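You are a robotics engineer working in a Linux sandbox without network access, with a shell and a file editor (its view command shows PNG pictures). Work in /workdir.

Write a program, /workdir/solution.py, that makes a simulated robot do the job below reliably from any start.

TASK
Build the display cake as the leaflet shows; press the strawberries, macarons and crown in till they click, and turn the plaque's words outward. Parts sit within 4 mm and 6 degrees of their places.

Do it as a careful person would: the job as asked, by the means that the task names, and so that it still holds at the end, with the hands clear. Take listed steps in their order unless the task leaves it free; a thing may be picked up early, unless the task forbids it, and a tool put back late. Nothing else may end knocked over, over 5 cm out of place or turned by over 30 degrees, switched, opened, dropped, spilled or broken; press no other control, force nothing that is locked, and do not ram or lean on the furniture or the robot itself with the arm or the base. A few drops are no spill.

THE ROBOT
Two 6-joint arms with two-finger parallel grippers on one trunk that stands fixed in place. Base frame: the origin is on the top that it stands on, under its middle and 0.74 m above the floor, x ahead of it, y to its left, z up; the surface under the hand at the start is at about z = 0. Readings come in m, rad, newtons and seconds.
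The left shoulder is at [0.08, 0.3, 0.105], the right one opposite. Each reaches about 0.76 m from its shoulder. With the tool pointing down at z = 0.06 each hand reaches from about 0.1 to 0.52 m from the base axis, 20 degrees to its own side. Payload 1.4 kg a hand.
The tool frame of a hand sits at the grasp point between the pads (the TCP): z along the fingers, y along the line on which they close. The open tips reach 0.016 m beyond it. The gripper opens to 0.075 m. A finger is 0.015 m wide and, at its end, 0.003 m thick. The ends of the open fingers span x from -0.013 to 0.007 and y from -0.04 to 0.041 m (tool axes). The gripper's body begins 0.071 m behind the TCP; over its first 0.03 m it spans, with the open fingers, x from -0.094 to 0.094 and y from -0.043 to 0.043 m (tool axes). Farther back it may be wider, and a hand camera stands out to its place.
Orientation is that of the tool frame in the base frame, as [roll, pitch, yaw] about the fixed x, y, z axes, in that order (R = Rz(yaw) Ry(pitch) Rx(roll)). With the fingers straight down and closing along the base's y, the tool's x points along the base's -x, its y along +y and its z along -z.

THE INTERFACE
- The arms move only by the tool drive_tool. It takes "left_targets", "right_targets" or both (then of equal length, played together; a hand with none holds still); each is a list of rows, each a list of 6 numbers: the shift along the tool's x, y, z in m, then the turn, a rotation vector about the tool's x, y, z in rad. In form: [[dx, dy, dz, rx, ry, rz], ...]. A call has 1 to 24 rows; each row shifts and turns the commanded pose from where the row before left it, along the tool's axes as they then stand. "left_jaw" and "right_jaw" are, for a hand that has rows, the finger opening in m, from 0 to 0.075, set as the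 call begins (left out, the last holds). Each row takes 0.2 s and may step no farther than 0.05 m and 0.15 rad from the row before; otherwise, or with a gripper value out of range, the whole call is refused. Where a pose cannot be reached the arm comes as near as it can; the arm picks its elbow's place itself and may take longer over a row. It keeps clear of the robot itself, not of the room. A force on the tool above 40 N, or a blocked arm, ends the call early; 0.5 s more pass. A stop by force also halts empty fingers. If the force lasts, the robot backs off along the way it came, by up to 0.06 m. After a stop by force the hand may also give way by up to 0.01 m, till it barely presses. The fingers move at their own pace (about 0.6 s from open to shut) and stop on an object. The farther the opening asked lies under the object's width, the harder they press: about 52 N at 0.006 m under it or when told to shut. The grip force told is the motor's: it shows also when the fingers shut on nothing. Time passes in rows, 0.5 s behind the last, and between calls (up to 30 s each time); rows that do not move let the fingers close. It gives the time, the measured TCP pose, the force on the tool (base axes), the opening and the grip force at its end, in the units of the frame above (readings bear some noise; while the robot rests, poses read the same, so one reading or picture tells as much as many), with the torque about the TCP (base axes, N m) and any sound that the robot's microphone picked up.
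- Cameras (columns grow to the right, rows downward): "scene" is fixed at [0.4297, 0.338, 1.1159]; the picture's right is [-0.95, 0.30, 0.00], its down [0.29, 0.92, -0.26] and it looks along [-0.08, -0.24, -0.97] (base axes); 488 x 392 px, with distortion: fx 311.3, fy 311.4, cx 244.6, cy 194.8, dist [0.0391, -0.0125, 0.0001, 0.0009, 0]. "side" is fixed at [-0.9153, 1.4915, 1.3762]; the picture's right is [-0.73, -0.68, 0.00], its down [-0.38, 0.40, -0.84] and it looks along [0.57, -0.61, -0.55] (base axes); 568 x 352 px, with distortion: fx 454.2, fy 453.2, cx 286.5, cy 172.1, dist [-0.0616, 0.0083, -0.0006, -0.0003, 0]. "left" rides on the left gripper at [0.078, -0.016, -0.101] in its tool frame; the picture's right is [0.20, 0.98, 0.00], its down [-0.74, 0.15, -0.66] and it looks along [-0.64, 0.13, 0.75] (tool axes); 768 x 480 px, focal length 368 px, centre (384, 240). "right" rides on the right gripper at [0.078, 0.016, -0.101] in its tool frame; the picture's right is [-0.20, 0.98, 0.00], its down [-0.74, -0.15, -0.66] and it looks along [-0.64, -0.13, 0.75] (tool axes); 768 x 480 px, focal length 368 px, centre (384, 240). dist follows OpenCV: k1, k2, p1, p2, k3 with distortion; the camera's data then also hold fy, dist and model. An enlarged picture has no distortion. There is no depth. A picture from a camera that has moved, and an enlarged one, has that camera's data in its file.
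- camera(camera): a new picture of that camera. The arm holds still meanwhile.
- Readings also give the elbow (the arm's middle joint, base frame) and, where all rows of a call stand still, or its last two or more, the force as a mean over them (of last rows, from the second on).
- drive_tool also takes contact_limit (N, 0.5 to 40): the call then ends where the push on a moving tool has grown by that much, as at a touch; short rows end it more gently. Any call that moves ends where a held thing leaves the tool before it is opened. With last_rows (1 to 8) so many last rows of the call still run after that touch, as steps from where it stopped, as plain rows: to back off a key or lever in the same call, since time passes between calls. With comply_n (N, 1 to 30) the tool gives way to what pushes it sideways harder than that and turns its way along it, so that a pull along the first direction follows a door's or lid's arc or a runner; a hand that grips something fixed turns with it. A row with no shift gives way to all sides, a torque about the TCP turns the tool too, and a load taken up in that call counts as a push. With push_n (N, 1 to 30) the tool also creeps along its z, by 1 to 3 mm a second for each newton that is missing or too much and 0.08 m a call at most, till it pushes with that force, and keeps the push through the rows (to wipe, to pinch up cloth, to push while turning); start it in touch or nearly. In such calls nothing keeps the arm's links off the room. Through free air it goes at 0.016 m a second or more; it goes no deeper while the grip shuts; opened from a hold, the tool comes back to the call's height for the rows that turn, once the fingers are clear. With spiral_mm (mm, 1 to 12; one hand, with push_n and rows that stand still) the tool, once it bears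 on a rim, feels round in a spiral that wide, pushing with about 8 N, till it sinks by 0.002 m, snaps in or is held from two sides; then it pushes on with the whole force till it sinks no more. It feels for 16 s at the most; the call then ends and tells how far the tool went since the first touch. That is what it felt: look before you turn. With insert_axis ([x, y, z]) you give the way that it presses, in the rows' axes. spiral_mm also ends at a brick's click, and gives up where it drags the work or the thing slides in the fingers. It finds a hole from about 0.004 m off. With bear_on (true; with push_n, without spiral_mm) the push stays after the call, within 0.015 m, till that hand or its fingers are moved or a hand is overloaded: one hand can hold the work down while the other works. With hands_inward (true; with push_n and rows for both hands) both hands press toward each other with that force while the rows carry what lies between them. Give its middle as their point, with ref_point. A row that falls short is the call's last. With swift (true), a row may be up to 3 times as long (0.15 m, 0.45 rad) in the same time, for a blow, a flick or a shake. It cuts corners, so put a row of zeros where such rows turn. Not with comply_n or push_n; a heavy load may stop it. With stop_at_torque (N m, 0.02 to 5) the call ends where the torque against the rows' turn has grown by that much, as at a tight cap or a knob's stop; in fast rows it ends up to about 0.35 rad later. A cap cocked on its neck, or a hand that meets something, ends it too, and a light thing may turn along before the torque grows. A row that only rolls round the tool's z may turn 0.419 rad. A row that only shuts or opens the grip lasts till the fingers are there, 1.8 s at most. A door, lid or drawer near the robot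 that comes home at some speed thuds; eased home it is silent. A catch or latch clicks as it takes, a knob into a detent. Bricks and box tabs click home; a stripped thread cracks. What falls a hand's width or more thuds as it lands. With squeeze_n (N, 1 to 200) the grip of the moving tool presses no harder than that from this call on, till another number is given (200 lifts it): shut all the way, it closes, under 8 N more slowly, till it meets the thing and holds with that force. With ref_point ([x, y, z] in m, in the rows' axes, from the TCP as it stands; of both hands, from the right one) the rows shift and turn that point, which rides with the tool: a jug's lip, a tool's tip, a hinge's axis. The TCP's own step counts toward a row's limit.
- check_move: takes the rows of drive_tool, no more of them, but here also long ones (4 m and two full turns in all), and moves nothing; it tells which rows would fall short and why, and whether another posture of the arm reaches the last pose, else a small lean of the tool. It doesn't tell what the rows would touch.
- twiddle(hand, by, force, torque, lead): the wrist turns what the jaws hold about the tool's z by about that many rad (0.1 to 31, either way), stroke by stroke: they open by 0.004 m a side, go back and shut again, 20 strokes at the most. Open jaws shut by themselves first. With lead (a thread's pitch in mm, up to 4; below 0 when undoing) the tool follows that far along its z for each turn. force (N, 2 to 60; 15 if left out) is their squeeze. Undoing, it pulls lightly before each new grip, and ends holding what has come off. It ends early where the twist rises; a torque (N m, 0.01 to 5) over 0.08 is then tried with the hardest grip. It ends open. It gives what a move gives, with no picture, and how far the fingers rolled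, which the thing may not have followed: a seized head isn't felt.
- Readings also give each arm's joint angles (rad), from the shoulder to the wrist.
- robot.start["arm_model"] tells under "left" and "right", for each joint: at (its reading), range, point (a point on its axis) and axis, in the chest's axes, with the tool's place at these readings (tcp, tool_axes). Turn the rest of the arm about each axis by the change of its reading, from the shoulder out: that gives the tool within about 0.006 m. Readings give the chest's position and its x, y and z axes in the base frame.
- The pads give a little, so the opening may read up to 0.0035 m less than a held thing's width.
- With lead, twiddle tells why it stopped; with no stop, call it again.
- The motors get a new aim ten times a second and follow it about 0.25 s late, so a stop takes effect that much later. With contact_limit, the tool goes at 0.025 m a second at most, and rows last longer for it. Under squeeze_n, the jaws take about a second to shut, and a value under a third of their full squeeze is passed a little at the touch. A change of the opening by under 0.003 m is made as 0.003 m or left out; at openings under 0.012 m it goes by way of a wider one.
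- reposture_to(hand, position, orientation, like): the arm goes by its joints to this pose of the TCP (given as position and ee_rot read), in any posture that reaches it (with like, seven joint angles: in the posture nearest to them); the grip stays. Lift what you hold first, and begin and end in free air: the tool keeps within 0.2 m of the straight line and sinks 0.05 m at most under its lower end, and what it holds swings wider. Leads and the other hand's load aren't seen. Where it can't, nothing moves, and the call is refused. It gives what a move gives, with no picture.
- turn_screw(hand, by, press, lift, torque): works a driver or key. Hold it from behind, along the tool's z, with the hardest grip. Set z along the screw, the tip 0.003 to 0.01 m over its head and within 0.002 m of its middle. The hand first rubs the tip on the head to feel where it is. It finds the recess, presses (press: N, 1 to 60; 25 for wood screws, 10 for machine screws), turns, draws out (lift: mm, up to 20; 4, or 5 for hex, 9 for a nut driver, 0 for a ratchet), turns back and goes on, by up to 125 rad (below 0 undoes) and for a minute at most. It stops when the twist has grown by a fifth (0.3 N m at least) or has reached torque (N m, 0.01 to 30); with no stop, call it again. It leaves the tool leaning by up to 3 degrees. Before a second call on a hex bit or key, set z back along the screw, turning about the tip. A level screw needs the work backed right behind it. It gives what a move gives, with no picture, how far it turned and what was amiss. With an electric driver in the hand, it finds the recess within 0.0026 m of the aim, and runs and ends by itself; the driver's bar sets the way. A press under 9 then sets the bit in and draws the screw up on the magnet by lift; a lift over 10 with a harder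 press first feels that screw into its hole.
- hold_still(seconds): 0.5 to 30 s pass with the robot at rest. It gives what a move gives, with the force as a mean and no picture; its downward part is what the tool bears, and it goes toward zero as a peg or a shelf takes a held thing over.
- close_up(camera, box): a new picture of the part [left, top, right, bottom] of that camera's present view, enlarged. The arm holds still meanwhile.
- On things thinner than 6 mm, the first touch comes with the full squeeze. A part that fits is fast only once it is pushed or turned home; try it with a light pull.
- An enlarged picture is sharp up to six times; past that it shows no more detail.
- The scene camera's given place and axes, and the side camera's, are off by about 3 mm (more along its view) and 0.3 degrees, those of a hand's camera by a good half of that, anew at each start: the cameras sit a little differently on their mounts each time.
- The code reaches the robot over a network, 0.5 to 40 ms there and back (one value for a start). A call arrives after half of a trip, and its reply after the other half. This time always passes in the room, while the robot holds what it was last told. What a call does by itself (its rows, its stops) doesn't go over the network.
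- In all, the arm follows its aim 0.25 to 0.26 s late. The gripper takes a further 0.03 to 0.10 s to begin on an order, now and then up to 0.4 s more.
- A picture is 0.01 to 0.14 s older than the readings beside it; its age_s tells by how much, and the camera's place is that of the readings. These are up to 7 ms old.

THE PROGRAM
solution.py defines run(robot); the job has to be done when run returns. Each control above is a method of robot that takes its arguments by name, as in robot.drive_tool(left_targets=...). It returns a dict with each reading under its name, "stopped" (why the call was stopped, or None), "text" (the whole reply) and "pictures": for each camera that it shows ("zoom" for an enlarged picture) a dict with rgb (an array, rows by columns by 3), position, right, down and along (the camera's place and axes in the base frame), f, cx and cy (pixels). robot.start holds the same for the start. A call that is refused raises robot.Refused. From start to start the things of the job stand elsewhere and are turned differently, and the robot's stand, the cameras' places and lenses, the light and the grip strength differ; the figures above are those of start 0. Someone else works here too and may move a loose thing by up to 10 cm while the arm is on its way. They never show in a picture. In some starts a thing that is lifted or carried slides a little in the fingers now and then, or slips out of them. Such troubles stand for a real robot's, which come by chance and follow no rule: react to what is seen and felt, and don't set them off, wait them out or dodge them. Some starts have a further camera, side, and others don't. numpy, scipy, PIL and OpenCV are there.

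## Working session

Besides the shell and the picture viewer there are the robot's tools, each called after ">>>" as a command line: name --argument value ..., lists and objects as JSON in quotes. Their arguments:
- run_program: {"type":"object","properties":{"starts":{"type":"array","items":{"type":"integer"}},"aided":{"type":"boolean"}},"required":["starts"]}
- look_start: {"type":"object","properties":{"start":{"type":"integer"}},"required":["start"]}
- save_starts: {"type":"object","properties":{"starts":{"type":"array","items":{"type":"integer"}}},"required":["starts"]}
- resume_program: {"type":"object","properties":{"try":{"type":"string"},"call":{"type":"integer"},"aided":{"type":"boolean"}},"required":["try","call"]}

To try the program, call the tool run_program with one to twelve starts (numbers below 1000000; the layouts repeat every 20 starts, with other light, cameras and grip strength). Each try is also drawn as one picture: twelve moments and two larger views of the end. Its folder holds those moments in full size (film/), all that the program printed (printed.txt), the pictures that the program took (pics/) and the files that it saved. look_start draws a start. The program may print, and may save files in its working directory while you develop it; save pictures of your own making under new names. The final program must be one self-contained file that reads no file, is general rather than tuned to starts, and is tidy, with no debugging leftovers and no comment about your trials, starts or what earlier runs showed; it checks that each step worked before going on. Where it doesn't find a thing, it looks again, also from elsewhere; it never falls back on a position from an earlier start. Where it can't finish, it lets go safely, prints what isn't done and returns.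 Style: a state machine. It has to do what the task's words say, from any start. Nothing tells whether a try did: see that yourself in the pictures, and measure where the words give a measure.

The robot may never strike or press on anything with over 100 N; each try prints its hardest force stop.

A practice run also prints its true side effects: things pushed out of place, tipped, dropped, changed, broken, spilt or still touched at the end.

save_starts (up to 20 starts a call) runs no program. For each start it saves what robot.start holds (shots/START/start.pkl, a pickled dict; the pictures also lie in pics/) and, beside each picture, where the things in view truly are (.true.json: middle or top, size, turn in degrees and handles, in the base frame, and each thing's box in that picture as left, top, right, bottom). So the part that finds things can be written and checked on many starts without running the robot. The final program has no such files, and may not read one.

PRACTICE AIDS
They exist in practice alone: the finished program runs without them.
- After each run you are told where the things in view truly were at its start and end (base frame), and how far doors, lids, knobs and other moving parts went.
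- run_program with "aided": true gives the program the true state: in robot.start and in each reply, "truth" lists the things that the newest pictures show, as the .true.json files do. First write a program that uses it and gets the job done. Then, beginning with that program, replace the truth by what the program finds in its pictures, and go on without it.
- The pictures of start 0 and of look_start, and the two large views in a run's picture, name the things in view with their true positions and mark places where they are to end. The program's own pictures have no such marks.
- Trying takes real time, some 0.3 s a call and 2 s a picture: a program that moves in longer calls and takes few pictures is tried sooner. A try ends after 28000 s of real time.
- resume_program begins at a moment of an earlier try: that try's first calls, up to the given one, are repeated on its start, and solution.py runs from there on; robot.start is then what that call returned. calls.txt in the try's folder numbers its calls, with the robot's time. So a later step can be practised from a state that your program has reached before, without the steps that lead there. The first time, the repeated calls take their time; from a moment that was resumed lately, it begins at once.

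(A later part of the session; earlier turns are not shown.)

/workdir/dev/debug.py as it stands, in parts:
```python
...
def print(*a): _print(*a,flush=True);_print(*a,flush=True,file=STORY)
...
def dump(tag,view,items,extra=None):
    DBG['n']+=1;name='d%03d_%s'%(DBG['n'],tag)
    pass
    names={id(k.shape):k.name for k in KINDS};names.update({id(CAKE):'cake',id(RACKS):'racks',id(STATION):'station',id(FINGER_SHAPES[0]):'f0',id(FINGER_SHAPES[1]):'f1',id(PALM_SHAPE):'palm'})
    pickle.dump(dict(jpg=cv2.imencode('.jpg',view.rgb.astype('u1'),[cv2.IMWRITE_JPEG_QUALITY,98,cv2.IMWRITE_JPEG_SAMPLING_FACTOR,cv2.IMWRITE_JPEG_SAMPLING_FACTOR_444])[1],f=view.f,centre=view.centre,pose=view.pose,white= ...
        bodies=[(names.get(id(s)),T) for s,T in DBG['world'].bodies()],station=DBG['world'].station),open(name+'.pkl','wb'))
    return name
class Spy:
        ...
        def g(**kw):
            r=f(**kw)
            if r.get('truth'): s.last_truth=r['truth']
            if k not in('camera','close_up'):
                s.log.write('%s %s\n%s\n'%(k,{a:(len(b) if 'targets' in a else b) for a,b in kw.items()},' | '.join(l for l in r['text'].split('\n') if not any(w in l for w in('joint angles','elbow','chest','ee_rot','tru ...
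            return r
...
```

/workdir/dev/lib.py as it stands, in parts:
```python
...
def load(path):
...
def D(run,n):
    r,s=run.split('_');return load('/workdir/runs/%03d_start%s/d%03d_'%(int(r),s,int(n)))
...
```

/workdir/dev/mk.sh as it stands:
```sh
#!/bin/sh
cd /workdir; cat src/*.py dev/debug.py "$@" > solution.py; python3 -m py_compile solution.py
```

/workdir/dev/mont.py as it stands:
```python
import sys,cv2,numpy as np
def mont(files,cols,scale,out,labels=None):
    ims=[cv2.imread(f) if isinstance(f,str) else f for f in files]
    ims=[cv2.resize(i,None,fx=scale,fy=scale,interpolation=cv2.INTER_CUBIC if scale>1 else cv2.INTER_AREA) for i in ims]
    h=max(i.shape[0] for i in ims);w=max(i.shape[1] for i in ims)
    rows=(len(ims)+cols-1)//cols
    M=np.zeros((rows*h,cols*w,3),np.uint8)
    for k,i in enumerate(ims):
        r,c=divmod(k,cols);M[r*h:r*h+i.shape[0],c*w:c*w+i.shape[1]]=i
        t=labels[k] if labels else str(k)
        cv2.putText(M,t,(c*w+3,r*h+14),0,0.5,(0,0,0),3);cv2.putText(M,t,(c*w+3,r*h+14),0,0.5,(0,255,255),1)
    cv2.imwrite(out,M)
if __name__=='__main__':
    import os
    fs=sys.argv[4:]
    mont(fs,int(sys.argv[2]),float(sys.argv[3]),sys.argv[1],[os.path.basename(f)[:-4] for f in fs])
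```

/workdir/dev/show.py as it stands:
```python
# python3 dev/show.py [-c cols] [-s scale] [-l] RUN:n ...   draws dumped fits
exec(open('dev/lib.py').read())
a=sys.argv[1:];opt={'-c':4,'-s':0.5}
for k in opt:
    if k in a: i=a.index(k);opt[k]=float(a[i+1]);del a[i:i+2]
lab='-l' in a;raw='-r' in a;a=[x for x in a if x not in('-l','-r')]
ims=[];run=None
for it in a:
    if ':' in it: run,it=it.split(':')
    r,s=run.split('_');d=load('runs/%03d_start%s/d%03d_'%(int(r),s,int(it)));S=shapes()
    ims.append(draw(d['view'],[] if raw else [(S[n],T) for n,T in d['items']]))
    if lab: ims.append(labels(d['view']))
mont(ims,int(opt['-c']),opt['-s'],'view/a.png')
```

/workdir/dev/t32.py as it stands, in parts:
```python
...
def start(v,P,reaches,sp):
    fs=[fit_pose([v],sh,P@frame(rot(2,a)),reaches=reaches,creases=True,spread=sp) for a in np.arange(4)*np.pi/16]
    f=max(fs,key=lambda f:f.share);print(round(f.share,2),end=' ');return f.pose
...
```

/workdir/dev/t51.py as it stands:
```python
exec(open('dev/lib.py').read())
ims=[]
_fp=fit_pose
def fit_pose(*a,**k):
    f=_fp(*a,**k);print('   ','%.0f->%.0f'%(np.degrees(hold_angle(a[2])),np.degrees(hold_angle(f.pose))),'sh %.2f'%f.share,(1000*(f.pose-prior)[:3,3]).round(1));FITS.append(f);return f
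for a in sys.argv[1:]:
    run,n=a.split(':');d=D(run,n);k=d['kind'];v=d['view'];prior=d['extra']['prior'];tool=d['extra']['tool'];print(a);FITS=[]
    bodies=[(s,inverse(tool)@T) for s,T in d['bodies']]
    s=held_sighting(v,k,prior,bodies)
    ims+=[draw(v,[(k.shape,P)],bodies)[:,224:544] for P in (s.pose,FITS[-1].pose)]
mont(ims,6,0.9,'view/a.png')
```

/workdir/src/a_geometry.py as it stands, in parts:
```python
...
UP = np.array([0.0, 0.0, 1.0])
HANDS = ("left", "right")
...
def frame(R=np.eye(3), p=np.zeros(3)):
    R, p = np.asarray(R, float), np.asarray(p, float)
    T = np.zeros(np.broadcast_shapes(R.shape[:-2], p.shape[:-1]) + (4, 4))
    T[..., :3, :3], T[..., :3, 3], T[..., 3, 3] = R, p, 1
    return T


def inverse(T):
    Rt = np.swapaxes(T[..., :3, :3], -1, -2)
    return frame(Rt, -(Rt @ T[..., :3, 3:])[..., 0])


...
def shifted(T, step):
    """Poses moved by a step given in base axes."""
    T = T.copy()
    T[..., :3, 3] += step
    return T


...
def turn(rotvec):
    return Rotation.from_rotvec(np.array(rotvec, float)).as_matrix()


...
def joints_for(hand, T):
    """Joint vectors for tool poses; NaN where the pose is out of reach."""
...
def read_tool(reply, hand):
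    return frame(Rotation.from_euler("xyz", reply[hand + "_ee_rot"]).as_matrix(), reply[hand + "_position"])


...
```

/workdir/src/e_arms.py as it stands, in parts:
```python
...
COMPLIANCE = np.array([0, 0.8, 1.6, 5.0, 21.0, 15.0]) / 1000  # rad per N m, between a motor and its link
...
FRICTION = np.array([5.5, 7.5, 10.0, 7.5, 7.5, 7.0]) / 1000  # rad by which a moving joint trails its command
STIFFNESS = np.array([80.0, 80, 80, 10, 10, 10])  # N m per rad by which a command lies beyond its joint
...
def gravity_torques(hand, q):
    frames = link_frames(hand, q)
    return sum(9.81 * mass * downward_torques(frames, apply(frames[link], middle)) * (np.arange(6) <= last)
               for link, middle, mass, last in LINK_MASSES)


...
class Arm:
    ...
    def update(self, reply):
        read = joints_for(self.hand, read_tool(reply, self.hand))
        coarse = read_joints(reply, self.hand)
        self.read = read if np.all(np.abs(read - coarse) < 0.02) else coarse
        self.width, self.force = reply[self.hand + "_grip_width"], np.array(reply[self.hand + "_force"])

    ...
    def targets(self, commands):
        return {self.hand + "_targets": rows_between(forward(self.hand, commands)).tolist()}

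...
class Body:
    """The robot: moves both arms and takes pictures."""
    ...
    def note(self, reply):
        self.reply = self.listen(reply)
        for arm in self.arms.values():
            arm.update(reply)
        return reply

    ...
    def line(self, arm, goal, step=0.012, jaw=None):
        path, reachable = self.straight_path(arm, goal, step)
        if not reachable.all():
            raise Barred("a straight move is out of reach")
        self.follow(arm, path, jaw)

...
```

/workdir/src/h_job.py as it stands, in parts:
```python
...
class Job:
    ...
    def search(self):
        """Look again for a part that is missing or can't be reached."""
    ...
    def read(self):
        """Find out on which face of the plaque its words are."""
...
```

```bash
cd /workdir && sed -n '/ 662\] PICK/,/ 802\]/p' runs/017_start4/story.txt | cut -c1-210; grep -B3 -A3 "can't take that pose" runs/017_start4/log.txt | sed 's/right_[^|]*|//g' | tail -8 | cut -c1-400
```

```text
[ 662] PICK left tier tilt 0 at [ 348. -111.   50.] merit -2.0 angle 30 w 27 tool tilt 30 cpu 0.1
[ 676] d137_look_tier q0.52 sh0.85 moved [ 0.5 -1.3  0.4] turned 0 TRUE err [-2.6 -1.6 -0.1] tilt 0/0
[ 681]    take w 24.8 F [-1.9  3.3  0.3] shift [-0.3 -0.2  1.1]
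[ 682] d138_held_tier w24.8 q0.68 sh0.82 moved [-0.2  0.3 -0.6] angle 30->31 side 0.1 TRUE err [-1.5 -1.4  0.9] tilt 2/1
[ 682] PLACE left seat 12 merit -1.6 angle 31 w 27 tool tilt 31 cpu 0.3
[ 688] d139_seat sh 0.80 n 158 [0. 0. 0. 0. 0. 0.]
[ 688] d140_held_tier w24.8 q0.69 sh0.83 moved [0.3 0.1 0.7] angle 31->32 side -0.0 TRUE err [ 0.7  0.4 -0.1] tilt 0/1
[ 690] d141_seat sh 0.81 n 155 [0. 0. 0. 0. 0. 0.]
[ 690] d142_held_tier w24.8 q0.60 sh0.82 moved [-0.3  0.1 -0.3] angle 32->31 side 0.2 TRUE err [-0.2  0.   0.2] tilt 0/1
[ 698]    bear 3N 1.9, 4N 1.1, -0N 2.1
[ 698]    lower True [  0.7   0.2   2.1 -14.4  -6.1   6.3]
[ 701]    >> left hand out of reach, approached as far as the arm can: row 1 (row 1: the arm can't take that pose from this posture; short by 0.0 m and 0.052 rad)
[ 702] d143_check_tier True q0.35 sh0.83 [ 0.  0.  0. -1. -3.  6.] nominal TRUE err [-0.2 -0.8 -0.5] tilt 0/0
[ 702] REVIEW
[ 707] resurvey  {} cake [354.1 124.8] tilts ca0 ca0 ca0 ca0 pl0 st107 cr2
[ 707] PICK left crown tilt 2 at [214. 393.  26.] merit -2.5 angle 40 w 31 tool tilt 41 cpu 0.2
[ 712] d147_look_crown q0.73 sh0.64 moved [-1.2 -0.4  1.2] turned 3 TRUE err [0.7 1.7 1.2] tilt 5/5
[ 714] d148_look_crown q0.76 sh0.70 moved [ 0.9 -0.4 -0.2] turned 2 TRUE err [-0.4  2.3  1.1] tilt 7/11
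pick: the left fingers missed the crown
[ 722] REVIEW
[ 726] resurvey  {} cake [354.2 124.9] tilts ca0 ca0 ca0 ca0 pl0 st107 cr85
[ 726] PICK left crown tilt 85 at [243. 365.  26.] merit -12.5 angle 70 w 31 tool tilt 21 cpu 0.2
[ 733] d152_look_crown q0.52 sh0.72 moved [-0.6  0.8  0.2] turned 3 TRUE err [0.3 0.9 3.2] tilt 82/83
[ 740]    take w 29.0 F [-0.9 -0.5  0.5] shift [-0.2  0.3 -0.2]
[ 741] d153_held_crown w29.0 q0.56 sh0.78 moved [-0.3  1.4 -0.1] angle 60->61 side -2.9 TRUE err [0.1 1.2 3. ] tilt 83/82
[ 741] PLACE left seat 13 merit -4.1 angle 61 w 31 tool tilt 61 cpu 0.4
[ 746] d154_seat sh 0.80 n 89 [-0.7 -0.3  0.2 -0.4 -0.4  4.7]
[ 746] d155_held_crown w29.0 q0.55 sh0.75 moved [-0.1 -0.6  0.3] angle 61->61 side -3.3 TRUE err [-1.8  1.1  0.3] tilt 1/1
[ 748] d156_seat sh 0.85 n 195 [-0.8 -0.1 -0.   0.2  1.6  1.3]
[ 748] d157_held_crown w29.0 q0.57 sh0.71 moved [-0.1  0.5  0.2] angle 61->61 side -3.4 TRUE err [-1.5  1.3 -0. ] tilt 1/1
[ 756]    bear 5N 8.2, 7N 7.5, 0N 8.2
[ 756]    lower False [ -0.4  -2.8   8.2 -26.3 -41.5 -16.2]
[ 758] d158_seat sh 0.82 n 204 [-0.4 -0.2  0.3 -0.1  2.3 -2. ]
[ 758] d159_held_crown w29.0 q0.58 sh0.74 moved [ 0.3  0.2 -0.5] angle 61->61 side -3.2 TRUE err [-0.6  0.9  0.2] tilt 1/1
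[ 766]    bear 4N 7.6, 9N 6.4, 3N 7.4
[ 766]    lower False [  0.4  -1.2   7.4 -30.  -29.5  -5.8]
[ 767] d160_seat sh 0.79 n 207 [  0.1  -2.3   0.2   2.3   0.1 -10. ]
[ 767] d161_held_crown w28.8 q0.55 sh0.73 moved [-0.2 -0.2  0.3] angle 61->61 side -3.3 TRUE err [-1.3  0.5  0.4] tilt 1/1
[ 776]    bear 5N 8.2, 6N 7.4, 2N 8.4
[ 776]    lower False [  0.9  -2.5   8.4 -16.4 -37.5  -2.7]
[ 777] d162_seat sh 0.81 n 208 [ 0.2 -1.3  0.4 -0.9  1.4 -4.6]
[ 777] d163_held_crown w28.8 q0.56 sh0.76 moved [0.  0.  0.1] angle 61->61 side -3.2 TRUE err [-0.9  1.8  0.4] tilt 0/0
[ 785]    bear 2N 1.0, 6N -0.2, 3N 0.6
[ 785]    lower True [ -0.4  -1.1   0.6  -8.9 -17.4 -10.1]
[ 790]    >> heard: snap
[ 792]    bear 3N 0.6, 8N -1.2, 11N -2.4, 17N -3.6, 20N -9.1*, -1N -0.5
[ 795] REVIEW
[ 802] resurvey  {} cake [354.1 124.9] tilts ca0 ca0 ca0 ca0 pl0 st107
drive_tool {'left_targets': 1}
t: 698.9 | left_position: [0.3512, 0.1291, 0.1983] | left_force: [-3.0, 2.0, -6.5] | left_moment: [-0.02, -0.01, -0.02] | left_grip_width: 0.0248 | left_finger_force: 50.0 |      left joints allow a turn about the tool's z of: [2.443, -1.92]
drive_tool {'left_targets': 1, 'left_jaw': 0.039799999999999995}
t: 700.7 | left_position: [0.3495, 0.1306, 0.1976] | left_force: [0.1, -1.2, 0.8] | left_mean force: [0.55, -0.59, 1.13] | left_moment: [0.04, 0.03, 0.0] | left_grip_width: 0.0398 | left_finger_force: 0.1 | left hand out of reach, approached as far as the arm can: row 1 (row 1: the arm can't take that pose from this posture; short by 0.0 m and 0.052 rad) |       left joints allow a turn about the 
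check_move {'left_targets': 5}
every row is in reach
drive_tool {'left_targets': 5}
```

```bash
cd /workdir && grep -n "70[01]\.\|69[89]\." runs/017_start4/calls.txt | head -5 | cut -c1-300; grep -c "out of reach" runs/017_*/log.txt; grep "calib" runs/017_start4/story.txt | cut -c1-200; awk '/^t: 71[0-9]|^t: 72[0-2]/' runs/017_start4/log.txt | sed 's/right_[^|]*|//g; s/left_moment[^|]*|//; s/left joints.*//' | cut -c1-200; grep "short by" runs/017_start4/log.txt | head -3 | cut -c1-400; sed -n '/ 344\] PICK/,/ 353\] PICK/p' runs/017_start4/story.txt | cut -c1-200
```

```text
837:837 698.2 s drive_tool
838:838 698.2 s check_move
839:839 698.9 s drive_tool
840:840 700.7 s drive_tool
841:841 700.7 s check_move
runs/017_start1/log.txt:0
runs/017_start4/log.txt:1
runs/017_start8/log.txt:0
runs/017_start9/log.txt:0
[  90] calib left True [  2.  -8. -12. -57.   1.   5. -12.   4.  -0.   2.  -0.  -2.  -0.   1.   3.  -2.   0.] [0.3 0.4 0.3 0.5 0.3 0.2] [238. 215. 186.]
[ 146] calib right True [-19.   6.  -6.  58.  57. -16.  17.   2.  -5.  -7. -13.  -1.   2.   3.   0.  -1.  -1.] [0.6 0.4 0.5 0.1 0.5 0.4] [204. 201. 188.]
t: 712.3 | left_position: [0.1963, 0.3736, 0.0555] | left_force: [0.4, -1.4, 1.0] |  left_grip_width: 0.056 | left_finger_force: 0.9 |      
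t: 714.0 | left_position: [0.2052, 0.383, 0.0755] | left_force: [-2.8, 3.0, -2.1] |  left_grip_width: 0.0558 | left_finger_force: 0.1 |      
t: 715.5 | left_position: [0.2133, 0.3849, 0.068] | left_force: [2.2, -0.2, 1.5] |  left_grip_width: 0.0438 | left_finger_force: 0.2 |      
t: 716.8 | left_position: [0.2121, 0.3835, 0.0354] | left_force: [0.3, 0.9, 1.7] |  left_grip_width: 0.0438 | left_finger_force: 0.1 |      
t: 717.5 | left_position: [0.2123, 0.3858, 0.0342] | left_force: [2.1, -2.0, 2.5] |  left_grip_width: 0.0438 | left_finger_force: 0.1 |      
t: 718.3 | left_position: [0.2107, 0.3841, 0.0346] | left_force: [-1.4, 2.0, 3.2] |  left_grip_width: 0.0438 | left_finger_force: 0.1 |      
t: 719.2 | left_position: [0.2095, 0.3811, 0.0325] | left_force: [1.0, 1.3, 1.2] | left_mean force: [-0.13, 1.48, 1.01] |  left_grip_width: 0.0 | left_finger_force: 39.0 |       
t: 720.1 | left_position: [0.2053, 0.3828, 0.0334] | left_force: [0.4, 0.4, 2.0] | left_mean force: [0.6, 1.03, 1.68] |  left_grip_width: 0.0442 | left_finger_force: 0.1 |       
t: 721.6 | left_position: [0.2189, 0.3813, 0.0781] | left_force: [0.0, -0.5, -3.6] |  left_grip_width: 0.0444 | left_finger_force: 0.0 |      
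left hand would fall short: row 22 (row 22: the arm would meet the robot's body; short by 0.005 m and 0.035 rad; no clear posture reaches the last pose from here; it does with the tool turned by [0.262, 0.401, -0.192] rad about the base axes)
left hand would fall short: row 22 (row 22: the arm would meet the robot's body; short by 0.005 m and 0.035 rad; no clear posture reaches the last pose from here; it does with the tool turned by [0.262, 0.401, -0.192] rad about the base axes)
left hand would fall short: row 22 (row 22: the arm would meet the robot's body; short by 0.005 m and 0.035 rad; no clear posture reaches the last pose from here; it does with the tool turned by [0.262, 0.401, -0.192] rad about the base axes)
[ 344] PICK left strawberry tilt 107 at [123. 375.  15.] merit -23.6 angle 110 w 30 tool tilt 17 cpu 0.2
pick: the left arm may not go there
[ 353] REVIEW
[ 353] resurvey  {} cake [354.1 124.8] tilts ca0 ca0 ca0 ca0 pl0 st107 ma7 ma5 ma32 ma6 cr2 pi1 pi0 pi1 pi1
[ 353] PICK left strawberry tilt 107 at [123. 375.  15.] merit -31.6 angle 110 w 30 tool tilt 17 cpu 0.2
```

```bash
cd /workdir && grep -n -A8 "^JOINT_LOW\|^def joint_room\|^def read_joints" src/a_geometry.py | grep -v "^--" | head -40; cat > /tmp/t.py <<'EOF'
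exec(open('dev/lib.py').read())
d=D('17_4',142);T=d['extra']['tool']
e=np.array([2,-8,-12,-57,1,5,-12,4,0,2,0])/1000;base=frame(turn([e[9],e[10],0]),e[6:9])
for dz in (0,-0.02):
    q=joints_for('left',inverse(base)@shifted(T,UP*dz));print(T[:3,3],q,q-e[:6]-COMPLIANCE*gravity_torques('left',q))
s=pickle.load(open('shots/4/start.pkl','rb'));print([j['range'] for j in s['arm_model']['left']['joints']] if 'joints' in s['arm_model']['left'] else s['arm_model']['left'])
EOF
python3 /tmp/t.py; ls runs/017_start4/pics | sed -n '1,3p;200,203p'; cat runs/017_start4/pics/*8[34][0-9]_*.json 2>/dev/null | head -c 600
```

```text
120:JOINT_LOW = np.array([-2.2, -1.535, 0.035, -1.535, -1.535, -2.059])
121-JOINT_HIGH = np.array([2.2, 2.059, 3.054, 1.535, 1.535, 2.059])
122-
123-
124-def arm_base(hand):
125-    return np.array([0.06, 0.3 * SIDE[hand], 0.105])
126-
127-
128-def link_frames(hand, q):
161:def joint_room(q):
162-    """The least distance (rad) from a joint's end, a stretched elbow or the wrist's singularity."""
163-    room = np.minimum(q - JOINT_LOW, JOINT_HIGH - q)
164-    room[..., 2] = np.minimum(room[..., 2], q[..., 2] - 0.5)
165-    room[..., 4] -= 0.2
166-    return np.nan_to_num(room.min(-1), nan=-1.0)
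167-
168-
169:def read_joints(reply, hand):
170-    j, s = reply[hand + "_joint angles"], SIDE[hand]
171-    return np.array([-s * j[0], j[1], j[3], j[4], s * (j[5] - np.pi / 2), -s * j[6]])
172-
173-
174-def read_tool(reply, hand):
175-    return frame(Rotation.from_euler("xyz", reply[hand + "_ee_rot"]).as_matrix(), reply[hand + "_position"])
176-
177-
[0.3477 0.1259 0.2249] [-0.5679  0.0237  1.4451  1.1426  0.1238 -0.2109] [-0.5699  0.0275  1.4492  1.1961  0.1236 -0.2159]
[0.3477 0.1259 0.2249] [-0.568   0.0002  1.5519  1.0593  0.1239 -0.211 ] [-0.57    0.0041  1.5558  1.1128  0.1236 -0.216 ]
{'at': [-0.82048, 0.07662, 0.0, 1.74062, 1.31319, 1.57254, -0.81542], 'range': [[-2.58309, 3.01942], [-1.53589, 2.05949], [0.0, 0.0], [0.03491, 3.05433], [-1.53589, 1.53589], [0.03491, 3.10669], [-2.05949, 2.05949]], 'point': [[0.06, 0.3, -0.0409], [0.0737, 0.3146, 0.0], [0.0737, 0.3146, 0.0], [0.0874, 0.3294, 0.2633], [0.2594, 0.5139, 0.2617], [0.2869, 0.5434, 0.1881], [0.2602, 0.5148, 0.1524]], 'axis': [[0.0, 0.0, -1.0], [-0.7315, 0.6819, 0.0], [0.0, 0.0, 0.0], [-0.7315, 0.6819, 0.0], [-0.7315, 0.6819, 0.0], [0.6818, 0.7314, 0.0112], [-0.0063, -0.0094, 0.9999]], 'slides': [False, False, False, False, False, False, False], 'tcp': [0.217, 0.5159, 0.0211], 'tool_axes': [[-1.0, -0.0051, -0.0064], [-0.0051, 0.9999, 0.0094], [0.0063, 0.0094, -0.9999]]}
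000_left.json
000_left.png
000_right.json
308_zoom.png
340_zoom.json
340_zoom.png
341_zoom.json
{"position": [0.3169, 0.0389, 0.2125], "right": [-0.9048, 0.4153, 0.0937], "down": [0.1232, 0.0446, 0.9914], "along": [0.4075, 0.9086, -0.0915], "f": 1014.5, "cx": 473.5, "cy": 660.6, "age_s": 0.028}{"position": [0.2466, -0.0406, 1.161], "right": [0.9901, 0.1406, 0.0], "down": [0.1395, -0.9822, -0.1258], "along": [-0.0177, 0.1246, -0.9921], "f": 1046.8, "cx": 168.1, "cy": 485.0, "age_s": 0.044}{"position": [0.2466, -0.0406, 1.161], "right": [0.9901, 0.1406, 0.0], "down": [0.1395, -0.9822, -0.1258], "along": [-0.0177, 0.1246, -0.9921], "f": 926.3, "cx": 114.1, "cy": -75.3, "age_s": 0.021}{"posi
```

```bash
cd /workdir && cat > dev/t52.py <<'EOF'
exec(open('dev/lib.py').read())
np.set_printoptions(precision=1)
for s in (0,4,8):
    L,_,_=pickle.load(open(f'runs/007_start{s}/calib.pkl','rb'))
    for hand in HANDS:
        l=[x for x in L if x['hand']==hand]
        cmd=np.array([x['cmd'] if np.ndim(x['cmd'])==1 else joints_for(hand,x['cmd']) for x in l]);read=np.array([joints_for(hand,read_tool(x['reply'],hand)) for x in l])
        d=np.sign(np.diff(cmd,axis=0));r=((read-cmd)[1:]+d*FRICTION)*1000;g=(gravity_torques(hand,read)/STIFFNESS)[1:]*1000
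        k=np.sum(r*g,0)/np.maximum(np.sum(g*g,0),1e-9)
        print(s,hand,'mean',r.mean(0),'sd',r.std(0),'k%',100*k[1:4],'sd',np.sqrt(np.mean((r-k*g)**2,0))[1:4])
print(g.mean(0),g.std(0))
EOF
python3 dev/t52.py
```

```text
Traceback (most recent call last):
  File "/workdir/dev/t52.py", line 4, in <module>
    L,_,_=pickle.load(open(f'runs/007_start{s}/calib.pkl','rb'))
                      ~~~~^^^^^^^^^^^^^^^^^^^^^^^^^^^^^^^^^^^^^
FileNotFoundError: [Errno 2] No such file or directory: 'runs/007_start0/calib.pkl'
```

```bash
cd /workdir && ls runs/007_start0 | head; df -h /workdir | tail -1; du -sh runs; python3 - <<'EOF'
import pickle
d=pickle.load(open('dev/armdata.pkl','rb'))
print(type(d),len(d));k=list(d)[0] if isinstance(d,dict) else 0;print(k,type(d[k]),len(d[k]));x=d[k]
while isinstance(x,(list,tuple)): print([type(y).__name__ for y in x][:8]);x=x[0]
print({a:getattr(b,'shape',type(b)) for a,b in x.items()} if isinstance(x,dict) else x)
EOF
grep -n "armdata" dev/*.py | head -3 | cut -c1-250
```

```text
calls.txt
film.png
printed.txt
solution.py
/dev/vda        252G  3.0G   79G   4% /
1.5G	runs
<class 'dict'> 6
(0, 'left') <class 'list'> 30
['dict', 'dict', 'dict', 'dict', 'dict', 'dict', 'dict', 'dict']
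{'q': (6,), 'qr': (6,), 'cmd': (6,), 'cam': (4, 4), 'P': (4, 4), 'info': (6, 6), 'share': (), 'C': (4, 4), 'mount': (4, 4), 'force': <class 'list'>, 'moment': <class 'list'>}
dev/t10.py:2:A=pickle.load(open('dev/armdata.pkl','rb'))
dev/t18.py:34:A=pickle.load(open('dev/armdata.pkl','rb'));fits=pickle.load(open('dev/cakefits.pkl','rb'))
dev/t9.py:11:pickle.dump(out,open('dev/armdata.pkl','wb'))
```

```bash
cd /workdir && cat > dev/t52.py <<'EOF'
exec(open('dev/lib.py').read())
np.set_printoptions(precision=1)
A=pickle.load(open('dev/armdata.pkl','rb'))
for (s,hand),l in A.items():
        cmd=np.array([x['cmd'] for x in l]);read=np.array([x['q'] for x in l])
        d=np.sign(np.diff(cmd,axis=0));r=((read-cmd)[1:]+d*FRICTION)*1000;g=(gravity_torques(hand,read)/STIFFNESS)[1:]*1000
        k=np.sum(r*g,0)/np.maximum(np.sum(g*g,0),1e-9)
        print(s,hand,'mean',r.mean(0),'sd',r.std(0),'k%',100*k[1:4],'sd',np.sqrt(np.mean((r-k*g)**2,0))[1:4])
print(g.mean(0),g.std(0))
EOF
python3 dev/t52.py
```

```text
0 left mean [ 2.2 -0.1  1.3 -1.   0.3  2.2] sd [5.  4.4 6.4 6.  4.  6.2] k% [-1.3  1.9 -0.9] sd [4.3 6.4 6.1]
0 right mean [-4.2  2.3 -2.8 -2.2  1.5 -0.3] sd [4.  4.5 5.5 6.9 5.7 5.7] k% [ 4.1 -4.5 -3.3] sd [4.6 5.5 6.9]
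4 left mean [-1.7 -4.6  2.9  0.2 -1.4 -1.6] sd [4.  3.9 4.7 6.4 4.2 5.5] k% [-9.9  4.6  0.7] sd [3.9 4.8 6.4]
4 right mean [-4.6  4.3 -5.1  3.2 -0.2 -3.7] sd [3.7 4.6 4.6 5.6 4.7 3.7] k% [ 3.9 -8.3  4.3] sd [5.8 4.4 5.6]
8 left mean [ 0.6  0.7  0.6 -1.1  2.3 -0.7] sd [ 2.6  7.  10.4  7.9  3.9  5.9] k% [ 1.9  1.3 -1.2] sd [ 7.  10.4  7.9]
8 right mean [-1.1  5.8 -5.1 -2.3 -0.5  3. ] sd [5.2 3.9 6.  4.8 4.7 8.3] k% [12.8 -8.3 -2.8] sd [3.9 6.  5.1]
[ 0.  41.8 61.2 52.2 -3.2  0.4] [ 0.  17.2  3.  23.6 18.1  1.5]
```

```bash
cd /workdir && sed -n '/2135\] PICK/,$p' runs/017_start9/story.txt | cut -c8-170; sed -n '/ 712\] PICK/,$p' runs/017_start8/story.txt | grep -v "seat sh\|bear" | head -12 | cut -c8-170; python3 dev/show.py -c 4 -s 0.55 17_9:303 304 310 311 17_8:141 142 144 146
```

```text
PICK left plaque tilt 5 at [260. 343.  27.] merit -6.6 angle -0 w 6 tool tilt 5 cpu 0.1
d303_look_plaque q0.24 sh0.86 moved [-3.1  1.1  0.2] turned 1 TRUE err [ 0.8 -2.6 -2.8] tilt 5/0
   take w 5.0 F [-1.7  1.2 -0.3] shift [-0.4  0.1  0.6]
d304_held_plaque w5.0 q0.01 sh0.82 moved [ 0.3 -0.1 -0.6] angle -0->0 side -0.0 TRUE err [-0.6 -2.   0.1] tilt 5/5
PLACE left seat 18 merit -2.7 angle 0 w 7 tool tilt 0 cpu 0.2
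d305_seat sh 0.95 n 183 [ 1.3  0.5 -0.   0.3 -0.7 -1.9]
d306_held_plaque w5.0 NONE q0.01 sh0.63 moved [ 0.5 -0.1 -1. ] angle 0->1 side 0.0 TRUE err [ 0.  -0.9  0.1] tilt 1/1
d307_seat sh 0.83 n 202 [ 1.2  0.7 -0.2 -0.5 -1.8 -0.3]
d308_held_plaque w5.0 q0.12 sh0.79 moved [-0.4  0.1  0.5] angle 0->0 side -0.1 TRUE err [ 0.3 -2.4 -1.6] tilt 0/1
   bear 7N 7.0, 10N 6.9, 8N 7.0
   lower False [ -0.2   1.    7.    6.1 -12.6  -3.6]
d309_seat sh 0.88 n 197 [ 1.3  0.8 -0.3  0.7 -2.2 -3.1]
d310_held_plaque w5.0 q0.08 sh0.90 moved [ 4.  -0.7 -0.1] angle 0->11 side 1.4 TRUE err [-0.2  2.5 -1. ] tilt 11/1
   bear 5N 2.9, 6N 2.7, 6N 2.9
   lower True [-0.7  1.2  2.9 -4.2  8.9  1.7]
d311_check_plaque True q0.31 sh0.75 [ 1.  0. -0. -8. 22.  9.] nominal TRUE err [-0.9 -0.6 -4. ] tilt 0/9
REVIEW
resurvey  {} cake [328.4 -11.6] tilts ca90
FINISH
DONE
e: candle
PICK left plaque tilt 1 at [283. 230.  30.] merit -4.9 angle 20 w 6 tool tilt 19 cpu 0.1
d141_look_plaque q0.45 sh0.76 moved [-0.8 -2.9  0.2] turned 7 TRUE err [-1.2 -3.8 -0.3] tilt 8/0
   take w 5.0 F [ 0.4 -0.7  0.4] shift [-0.5  0.2  0.1]
d142_held_plaque w5.0 q0.15 sh0.88 moved [ 0.1 -0.   2.4] angle 20->20 side 0.0 TRUE err [-1.2 -4.4 -3.1] tilt 7/7
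PLACE left seat 18 merit -0.8 angle 20 w 7 tool tilt 20 cpu 0.2
d144_held_plaque w5.0 q0.21 sh0.69 moved [-0.5  0.   1. ] angle 20->19 side 0.1 TRUE err [-1.1 -5.8 -4.2] tilt 1/4
d146_held_plaque w5.0 q0.19 sh0.66 moved [ 0.2  0.1 -0.5] angle 19->19 side 0.1 TRUE err [-0.9 -4.7 -3.9] tilt 0/3
   lower False [ 0.1 -0.2  6.6 -7.6 -5.9 -3.4]
d148_held_plaque w5.0 NONE q0.17 sh0.62 moved [ 0.3  0.2 -0.4] angle 19->19 side 0.1 TRUE err [-0.8 -5.  -3.5] tilt 0/2
   lower False [  1.6  -0.4   6.9 -11.7  -5.7   5.1]
d150_held_plaque w5.0 q0.21 sh0.82 moved [ 0.   0.1 -0.7] angle 19->19 side 0.1 TRUE err [-0.8 -4.8 -3.8] tilt 0/2
   lower False [  0.6  -0.3   6.9  -7.1 -16.4  12.8]
```

View /workdir/view/a.png

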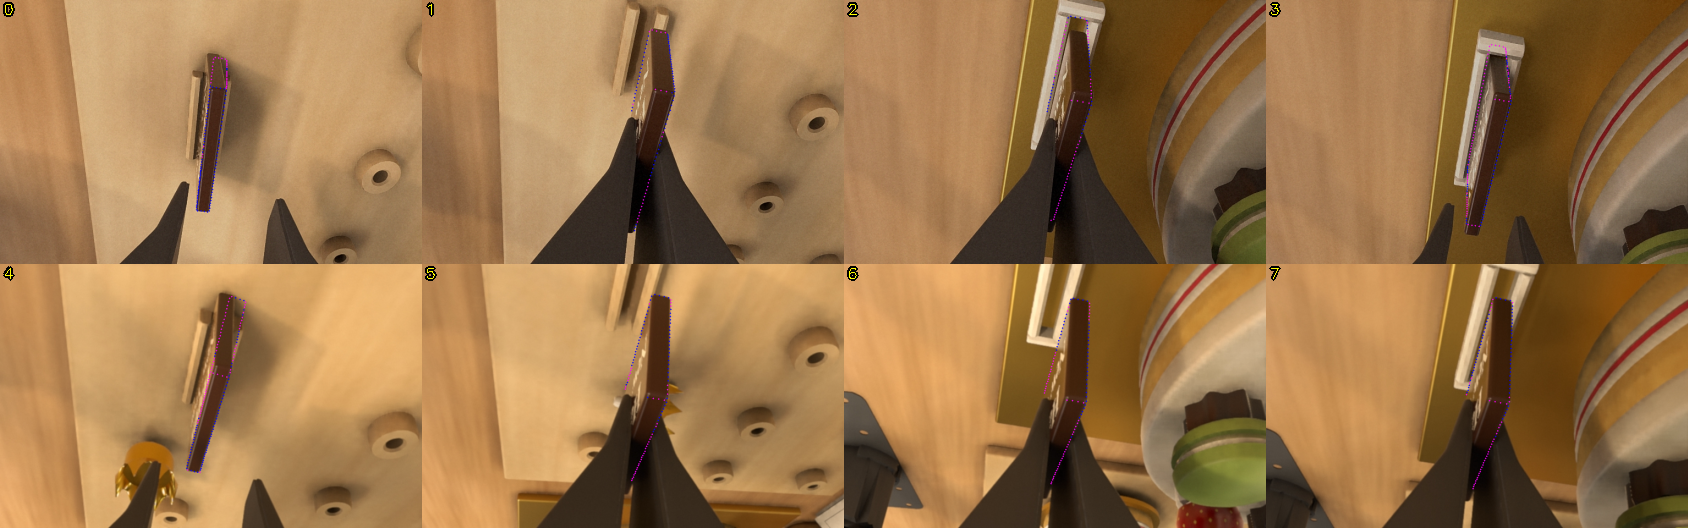

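```bash
cd /workdir && sed -n '/ 216\] PICK/,/ 334\] PICK/p' runs/017_start9/story.txt | sed -n '5,$p' | grep -v bear | cut -c8-150; python3 dev/t51.py 17_9:310 17_1:90 17_9:161
```

```text
HAND_OVER right  merit -5.3 angle 20 w 30 tool tilt 80 cpu 0.5
d017_offered_strawberry w28.6 q0.39 sh0.96 moved [-1.1 -1.1 -0.2] angle 20->21 side 1.8 TRUE err [-0.1 -1.   1.6] tilt 81/81
   take w 28.0 F [-2.3 -2.5  0.1] shift [-0.4  1.1 -0.2]
d018_held_strawberry w28.0 q0.65 sh0.82 moved [ 0.6 -0.4  0.3] angle 20->21 side 0.1 TRUE err [-0.7 -0.   1.6] tilt 81/81
PLACE right seat 1 merit -1.5 angle 21 w 30 tool tilt 21 cpu 0.2
d019_seat sh 0.98 n 132 [-0.2 -0.6  0.3 -1.1  0.7  4.4]
d020_held_strawberry w28.0 q0.62 sh0.91 moved [ 0.1 -0.  -0.2] angle 21->20 side -0.0 TRUE err [-0.1 -0.4  1. ] tilt 1/1
d021_seat sh 0.92 n 133 [-0.1 -0.7  0.1 -2.6  2.4  2.9]
d022_held_strawberry w28.0 q0.66 sh0.95 moved [0.2 0.  0.1] angle 20->20 side -0.2 TRUE err [-0.3  0.2  0.1] tilt 0/0
   lower False [  1.1  -1.2   8.7   5.1 -17.3 -10. ]
d023_seat sh 0.94 n 134 [-0.3 -0.  -0.  -1.7  2.6  4.7]
d024_held_strawberry w28.0 q0.65 sh0.97 moved [-0.3  0.2 -0.2] angle 20->20 side -0.1 TRUE err [-1.   0.3  0.2] tilt 1/1
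   lower False [-1.6  2.2  9.3 19.7  2.1  4.1]
d025_seat sh 0.92 n 132 [ 0.4 -0.6 -0.3 -2.7  2.   1.3]
d026_held_strawberry w27.9 q0.66 sh0.93 moved [ 0.3 -0.5  0.1] angle 20->20 side -0.0 TRUE err [ 0.4 -0.3 -0.4] tilt 0/0
   lower False [  1.8   1.7   9.3  20.3 -25.6   2.9]
d027_seat sh 0.95 n 125 [-0.3 -0.4 -0.1 -2.5  3.   3.1]
d028_held_strawberry w27.9 q0.65 sh0.99 moved [0.2 0.3 0.2] angle 20->20 side -0.3 TRUE err [-0.7  0.   0.3] tilt 0/1
   lower False [  0.1   0.6   8.8  15.4 -16.8   2.5]
d029_seat sh 0.95 n 125 [-0.  -0.1 -0.2 -2.3  2.7  1.4]
d030_held_strawberry w27.9 q0.64 sh0.98 moved [-0.1  0.  -0.6] angle 20->20 side -0.3 TRUE err [-1.2 -0.4  0.7] tilt 1/1
   lower False [ -1.    1.5   9.4  10.7 -12.8   2.8]
d031_seat sh 0.97 n 124 [-0.5 -0.1 -0.1 -2.3  2.9  0.9]
d032_held_strawberry w27.9 q0.66 sh0.94 moved [-0.4  0.1  0.3] angle 20->21 side -0.2 TRUE err [-1.2 -0.1  0. ] tilt 1/1
   lower True [-0.3  2.2  1.8  8.5 -4.8 -4.3]
   >> heard: snap
PICK left strawberry tilt 99 at [340. 296.  23.] merit -8.8 angle -130 w 30 tool tilt 31 cpu 0.8
17_9:310
    37->36 sh 0.43 [18.3 -0.6 -5. ]
    0->3 sh 0.61 [ 1.2 -0.2  0.1]
    19->11 sh 0.90 [ 7.5 -1.2 -0.5]
    -18->-13 sh 0.76 [-9.4  1.9 -3.1]
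    0->1 sh 0.61 [ 1.4 -0.2 -1.6]
17_1:90
    20->21 sh 0.62 [-1.5  0.9 -0.2]
    2->-2 sh 0.36 [-6.3  1.   3.8]
    38->37 sh 0.68 [ 1.5  0.6 -1. ]
    -8->-7 sh 0.34 [-10.3   0.6   2.4]
    20->20 sh 0.44 [-1.5 -0.2 -0.4]
17_9:161
    31->34 sh 0.72 [-4.6 -0.7  1.6]
    49->47 sh 0.76 [-2.5 -0.2 -2.6]
    12->17 sh 0.60 [-7.8 -1.5  8.1]
    68->65 sh 0.40 [  8.4   1.3 -16.5]
    40->40 sh 0.57 [-1.2 -0.4  0.9]
```

```bash
cd /workdir && awk '/^drive_tool/{c=$3} /^t: /{if($2>272 && $2<312) print c,$0}' runs/017_start9/log.txt | sed 's/left_[^|]*|//g; s/right_moment.*//; s/right_position://; s/right_force://; s/  */ /g' | cut -c1-80 | paste - - | column -t -s$'\t'
```

```text
bash: column: command not found
```

```bash
cd /workdir && cat > dev/pos.py <<'EOF'
# pos.py 17_9 right t0 t1 : read positions (mm) and forces per call
import sys,re
r,s=sys.argv[1].split('_');h=sys.argv[2];t0,t1=map(float,sys.argv[3:5]);out=[]
for l in open('runs/%03d_start%s/log.txt'%(int(r),s)):
    if l.startswith('drive_tool'): c=re.sub(r"[{}',:]|_targets|drive_tool|eft|ight",'',l).split();c=c[0]+c[1]+('j%.0f'%(1000*float(c[3])) if len(c)>2 else '')
    if l.startswith('t: ') and t0<float(l.split()[1])<t1:
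        g=lambda k:eval(re.search(h+'_'+k+r': (\[.*?\]|[\d.]+)',l).group(1))
        out.append('%s %s (%.1f %.1f %.1f) F%.0f w%.0f'%(l.split()[1],c,*[1000*x for x in g('position')],g('force')[2],1000*g('grip_width')))
for i in range(0,len(out),3): print(' | '.join(out[i:i+3]))
EOF
python3 dev/pos.py 17_9 right 270 305
```

```text
270.9 r1 (278.1 31.6 109.9) F2 w28 | 271.6 r1 (280.2 32.1 105.5) F2 w28 | 272.4 r1 (280.3 29.7 101.5) F0 w28
273.2 r1 (283.4 28.7 103.7) F0 w28 | 273.9 r1 (277.5 34.6 108.5) F1 w28 | 274.7 r1 (283.3 29.5 102.7) F2 w28
276.1 r4 (280.7 30.5 100.2) F9 w28 | 277.0 r2 (280.6 30.2 99.7) F12 w28 | 278.0 r2 (280.5 30.5 100.1) F6 w28
279.3 r4 (279.2 30.0 120.2) F-0 w28 | 280.5 r1 (279.2 33.5 107.5) F2 w28 | 281.2 r1 (282.0 29.4 102.3) F-1 w28
282.0 r1 (278.3 32.4 100.6) F1 w28 | 282.8 r1 (279.8 30.7 104.1) F-1 w28 | 283.6 r1 (283.8 29.4 106.6) F0 w28
284.4 r1 (277.2 35.2 101.6) F1 w28 | 285.8 r4 (279.8 33.3 100.5) F8 w28 | 286.7 r2 (279.6 33.1 100.0) F12 w28
287.7 r2 (279.5 33.3 100.4) F5 w28 | 289.0 r4 (281.8 28.6 119.9) F1 w28 | 290.2 r1 (279.6 31.6 107.8) F2 w28
290.9 r1 (282.6 31.9 103.3) F1 w28 | 291.7 r1 (286.1 29.8 101.9) F2 w28 | 292.5 r1 (278.5 34.7 102.5) F2 w28
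293.2 r1 (285.4 31.6 101.9) F0 w28 | 294.1 r1 (283.9 31.6 103.5) F1 w28 | 295.5 r4 (284.5 34.8 100.4) F9 w28
296.4 r2 (284.1 34.2 99.9) F10 w28 | 297.4 r2 (284.0 34.6 100.2) F3 w28 | 298.7 r4 (279.4 32.1 118.7) F0 w28
299.9 r1 (280.2 32.9 111.3) F-0 w28 | 300.6 r1 (278.2 33.0 102.5) F1 w28 | 301.4 r1 (276.5 35.1 102.8) F1 w28
302.1 r1 (283.2 32.5 103.8) F0 w28 | 302.9 r1 (278.7 34.5 102.5) F1 w28 | 303.7 r1 (278.9 32.9 103.2) F0 w28
```

```bash
cd /workdir && cat > dev/x_fric.py <<'EOF'


def run(robot):
    body=Body(robot);rng=np.random.default_rng(0);L={h:[] for h in HANDS}
    cmd={h:body.arms[h].command for h in HANDS};home={h:cmd[h]+[0,-0.15,0.05,-0.25,0,0] for h in HANDS}
    def move(goals,shares):
        args={}
        for h in HANDS: args.update(body.arms[h].targets(cmd[h]+np.outer(np.r_[0,shares],goals[h]-cmd[h])));cmd[h]=goals[h]
        body.note(robot.drive_tool(**args))
        for h in HANDS: L[h].append((len(shares),cmd[h],body.arms[h].read))
    move(home,np.linspace(0,1,9)[1:])
    for i in range(130):
        if i%10==9: move(dict(cmd),[1.0]);continue
        big=i%10==0
        move({h:home[h]+rng.normal(size=6)*(0.03 if big else 0.011) for h in HANDS},[0.5,0.875,1] if big else [1.0] if i<90 else [0.7,1.0])
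    pickle.dump(L,open('fric.pkl','wb'))
EOF
dev/mk.sh dev/x_fric.py
```

```text
(no output)
```

>>> run_program --starts '[9,1,4]' --aided true

```text
start 9: the program ran to its end; ended at 112 s after 131 calls; force stops 0; side effects: none; picture: runs/018_start9/film.png
truly, at the start (base frame, m): display cake middle [0.306, -0.018, 0.039], turned -93.0 degrees; cake pillar middle [0.383, -0.193, 0.046], turned -48.0 degrees; cake pillar middle [0.353, -0.411, 0.046], turned -44.0 degrees; cake pillar middle [0.382, -0.352, 0.046], turned 122.0 degrees; cake pillar middle [0.276, -0.474, 0.009], turned -2.0 degrees; upper tier middle [0.26, -0.223, 0.051], turned -172.0 degrees; model candle middle [0.326, -0.353, 0.039], turned -93.0 degrees; model candle middle [0.283, -0.398, 0.039], turned -93.0 degrees; model candle middle [0.231, -0.349, 0.039], turned -93.0 degrees; model candle middle [0.189, -0.394, 0.039], turned -93.0 degrees; greeting plaque middle [0.259, 0.339, 0.03], turned -93.0 degrees; model strawberry middle [0.168, 0.3, 0.014], turned 74.0 degrees; model macaron middle [0.458, 0.407, 0.025], turned -145.0 degrees; model strawberry middle [0.316, 0.444, 0.013], turned -66.0 degrees; model macaron middle [0.372, 0.35, 0.025], turned -76.0 degrees; model strawberry middle [0.343, 0.286, 0.024], turned 150.0 degrees
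truly, at the end (base frame, m): display cake middle [0.306, -0.018, 0.039], turned -93.0 degrees; cake pillar middle [0.383, -0.193, 0.046], turned -48.0 degrees; cake pillar middle [0.353, -0.411, 0.046], turned -44.0 degrees; cake pillar middle [0.382, -0.352, 0.046], turned 122.0 degrees; cake pillar middle [0.276, -0.474, 0.009], turned -2.0 degrees; upper tier middle [0.26, -0.223, 0.051], turned -172.0 degrees; model candle middle [0.326, -0.353, 0.039], turned -93.0 degrees; model candle middle [0.283, -0.398, 0.039], turned -93.0 degrees; model candle middle [0.231, -0.349, 0.039], turned -93.0 degrees; model candle middle [0.189, -0.394, 0.039], turned -93.0 degrees; greeting plaque middle [0.259, 0.339, 0.03], turned -93.0 degrees; model strawberry middle [0.168, 0.3, 0.014], turned 74.0 degrees; model macaron middle [0.458, 0.407, 0.025], turned -145.0 degrees; model strawberry middle [0.316, 0.444, 0.013], turned -66.0 degrees; model macaron middle [0.372, 0.35, 0.025], turned -76.0 degrees; model strawberry middle [0.343, 0.286, 0.024], turned 150.0 degrees

start 1: the program ran to its end; ended at 110 s after 131 calls; force stops 0; side effects: none; picture: runs/018_start1/film.png
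truly, at the start (base frame, m): display cake middle [0.303, 0.026, 0.039], turned -86.0 degrees; cake pillar middle [0.446, -0.2, 0.046], turned -43.0 degrees; cake pillar middle [0.41, -0.407, 0.036], turned -113.0 degrees; cake pillar middle [0.351, -0.18, 0.046], turned 119.0 degrees; cake pillar middle [0.521, -0.374, 0.012], turned 112.0 degrees; upper tier middle [0.248, -0.232, 0.051], turned 42.0 degrees; model candle middle [0.349, -0.323, 0.039], turned -86.0 degrees; model candle middle [0.312, -0.372, 0.039], turned -86.0 degrees; model candle middle [0.254, -0.328, 0.039], turned -86.0 degrees; model candle middle [0.217, -0.378, 0.039], turned -86.0 degrees; greeting plaque middle [0.207, 0.358, 0.03], turned -86.0 degrees; model strawberry middle [0.243, 0.465, 0.013], turned -138.0 degrees; model macaron middle [0.392, 0.465, 0.015], turned -173.0 degrees; model strawberry middle [0.208, 0.466, 0.014], turned 31.0 degrees; model macaron middle [0.238, 0.189, 0.025], turned -23.0 degrees; model strawberry middle [0.277, 0.431, 0.024], turned 148.0 degrees
truly, at the end (base frame, m): display cake middle [0.303, 0.026, 0.039], turned -86.0 degrees; cake pillar middle [0.446, -0.2, 0.046], turned -43.0 degrees; cake pillar middle [0.41, -0.407, 0.036], turned -113.0 degrees; cake pillar middle [0.351, -0.18, 0.046], turned 119.0 degrees; cake pillar middle [0.521, -0.374, 0.012], turned 112.0 degrees; upper tier middle [0.248, -0.232, 0.051], turned 42.0 degrees; model candle middle [0.349, -0.323, 0.039], turned -86.0 degrees; model candle middle [0.312, -0.372, 0.039], turned -86.0 degrees; model candle middle [0.254, -0.328, 0.039], turned -86.0 degrees; model candle middle [0.217, -0.378, 0.039], turned -86.0 degrees; greeting plaque middle [0.207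, 0.358, 0.03], turned -86.0 degrees; model strawberry middle [0.243, 0.465, 0.013], turned -138.0 degrees; model macaron middle [0.392, 0.465, 0.015], turned -173.0 degrees; model strawberry middle [0.208, 0.466, 0.014], turned 31.0 degrees; model macaron middle [0.238, 0.189, 0.025], turned -23.0 degrees; model strawberry middle [0.277, 0.431, 0.024], turned 148.0 degrees

start 4: the program ran to its end; ended at 110 s after 131 calls; force stops 0; side effects: none; picture: runs/018_start4/film.png
truly, at the start (base frame, m): display cake middle [0.326, 0.118, 0.039], turned -85.0 degrees; cake pillar middle [0.427, -0.278, 0.046], turned 85.0 degrees; cake pillar middle [0.375, -0.258, 0.046], turned 57.0 degrees; cake pillar middle [0.484, -0.16, 0.046], turned 1.0 degrees; cake pillar middle [0.37, -0.323, 0.036], turned 17.0 degrees; upper tier middle [0.347, -0.115, 0.051], turned 122.0 degrees; model candle middle [0.378, -0.227, 0.039], turned -85.0 degrees; model candle middle [0.343, -0.278, 0.039], turned -85.0 degrees; greeting plaque middle [0.215, 0.449, 0.03], turned -85.0 degrees; model strawberry middle [0.188, 0.469, 0.023], turned -18.0 degrees; model macaron middle [0.413, 0.516, 0.025], turned -108.0 degrees; model strawberry middle [0.27, 0.465, 0.023], turned 16.0 degrees; model macaron middle [0.348, 0.438, 0.025], turned -178.0 degrees; model strawberry middle [0.25, 0.569, 0.014], turned 111.0 degrees; model macaron middle [0.397, 0.383, 0.027], turned -85.0 degrees; model strawberry middle [0.12, 0.371, 0.013], turned -82.0 degrees
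truly, at the end (base frame, m): display cake middle [0.326, 0.118, 0.039], turned -85.0 degrees; cake pillar middle [0.427, -0.278, 0.046], turned 85.0 degrees; cake pillar middle [0.375, -0.258, 0.046], turned 57.0 degrees; cake pillar middle [0.484, -0.16, 0.046], turned 1.0 degrees; cake pillar middle [0.37, -0.323, 0.036], turned 17.0 degrees; upper tier middle [0.347, -0.115, 0.051], turned 122.0 degrees; greeting plaque middle [0.215, 0.449, 0.03], turned -85.0 degrees; model strawberry middle [0.188, 0.469, 0.023], turned -18.0 degrees; model macaron middle [0.413, 0.516, 0.025], turned -108.0 degrees; model strawberry middle [0.27, 0.465, 0.023], turned 16.0 degrees; model macaron middle [0.348, 0.438, 0.025], turned -178.0 degrees; model strawberry middle [0.25, 0.569, 0.014], turned 111.0 degrees; model macaron middle [0.397, 0.383, 0.027], turned -85.0 degrees; model strawberry middle [0.12, 0.371, 0.013], turned -82.0 degrees; model macaron middle [0.398, 0.289, 0.025], turned -107.0 degrees; model crown middle [0.212, 0.386, 0.026], turned 27.0 degrees
```

```bash
cd /workdir && cat > dev/t53.py <<'EOF'
import pickle,numpy as np,cv2
S=200;img=np.full((4*S,6*S,3),255,'u1');row=0
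for s,h in ((9,'right'),(9,'left'),(1,'left'),(4,'right')):
    L=pickle.load(open(f'runs/018_start{s}/fric.pkl','rb'))[h];n=np.array([x[0] for x in L]);c=np.array([x[1] for x in L]);r=np.array([x[2] for x in L])
    u=(c[1:]-r[:-1])*1000;d=np.diff(r,axis=0)*1000;still=np.abs(np.diff(c,axis=0)).max(1)==0
    for j in range(6):
        o=np.array([j*S+S//2,row*S+S//2]);k=3
        for g in range(-30,31,10):
            cv2.line(img,tuple(o+[g*k,-90]),tuple(o+[g*k,90]),(220,)*3 if g else (120,)*3);cv2.line(img,tuple(o+[-90,g*k]),tuple(o+[90,g*k]),(220,)*3 if g else (120,)*3)
        for a,b,m,z in zip(u[:,j],d[:,j],n[1:],still):
            if max(abs(a),abs(b))<32: cv2.circle(img,tuple((o+[a*k,-b*k]).astype(int)),1,(0,160,0) if z else (0,0,255) if m==1 else (255,0,0),-1)
    row+=1
cv2.imwrite('view/a.png',img)
EOF
python3 dev/t53.py
```

```text
(no output)
```

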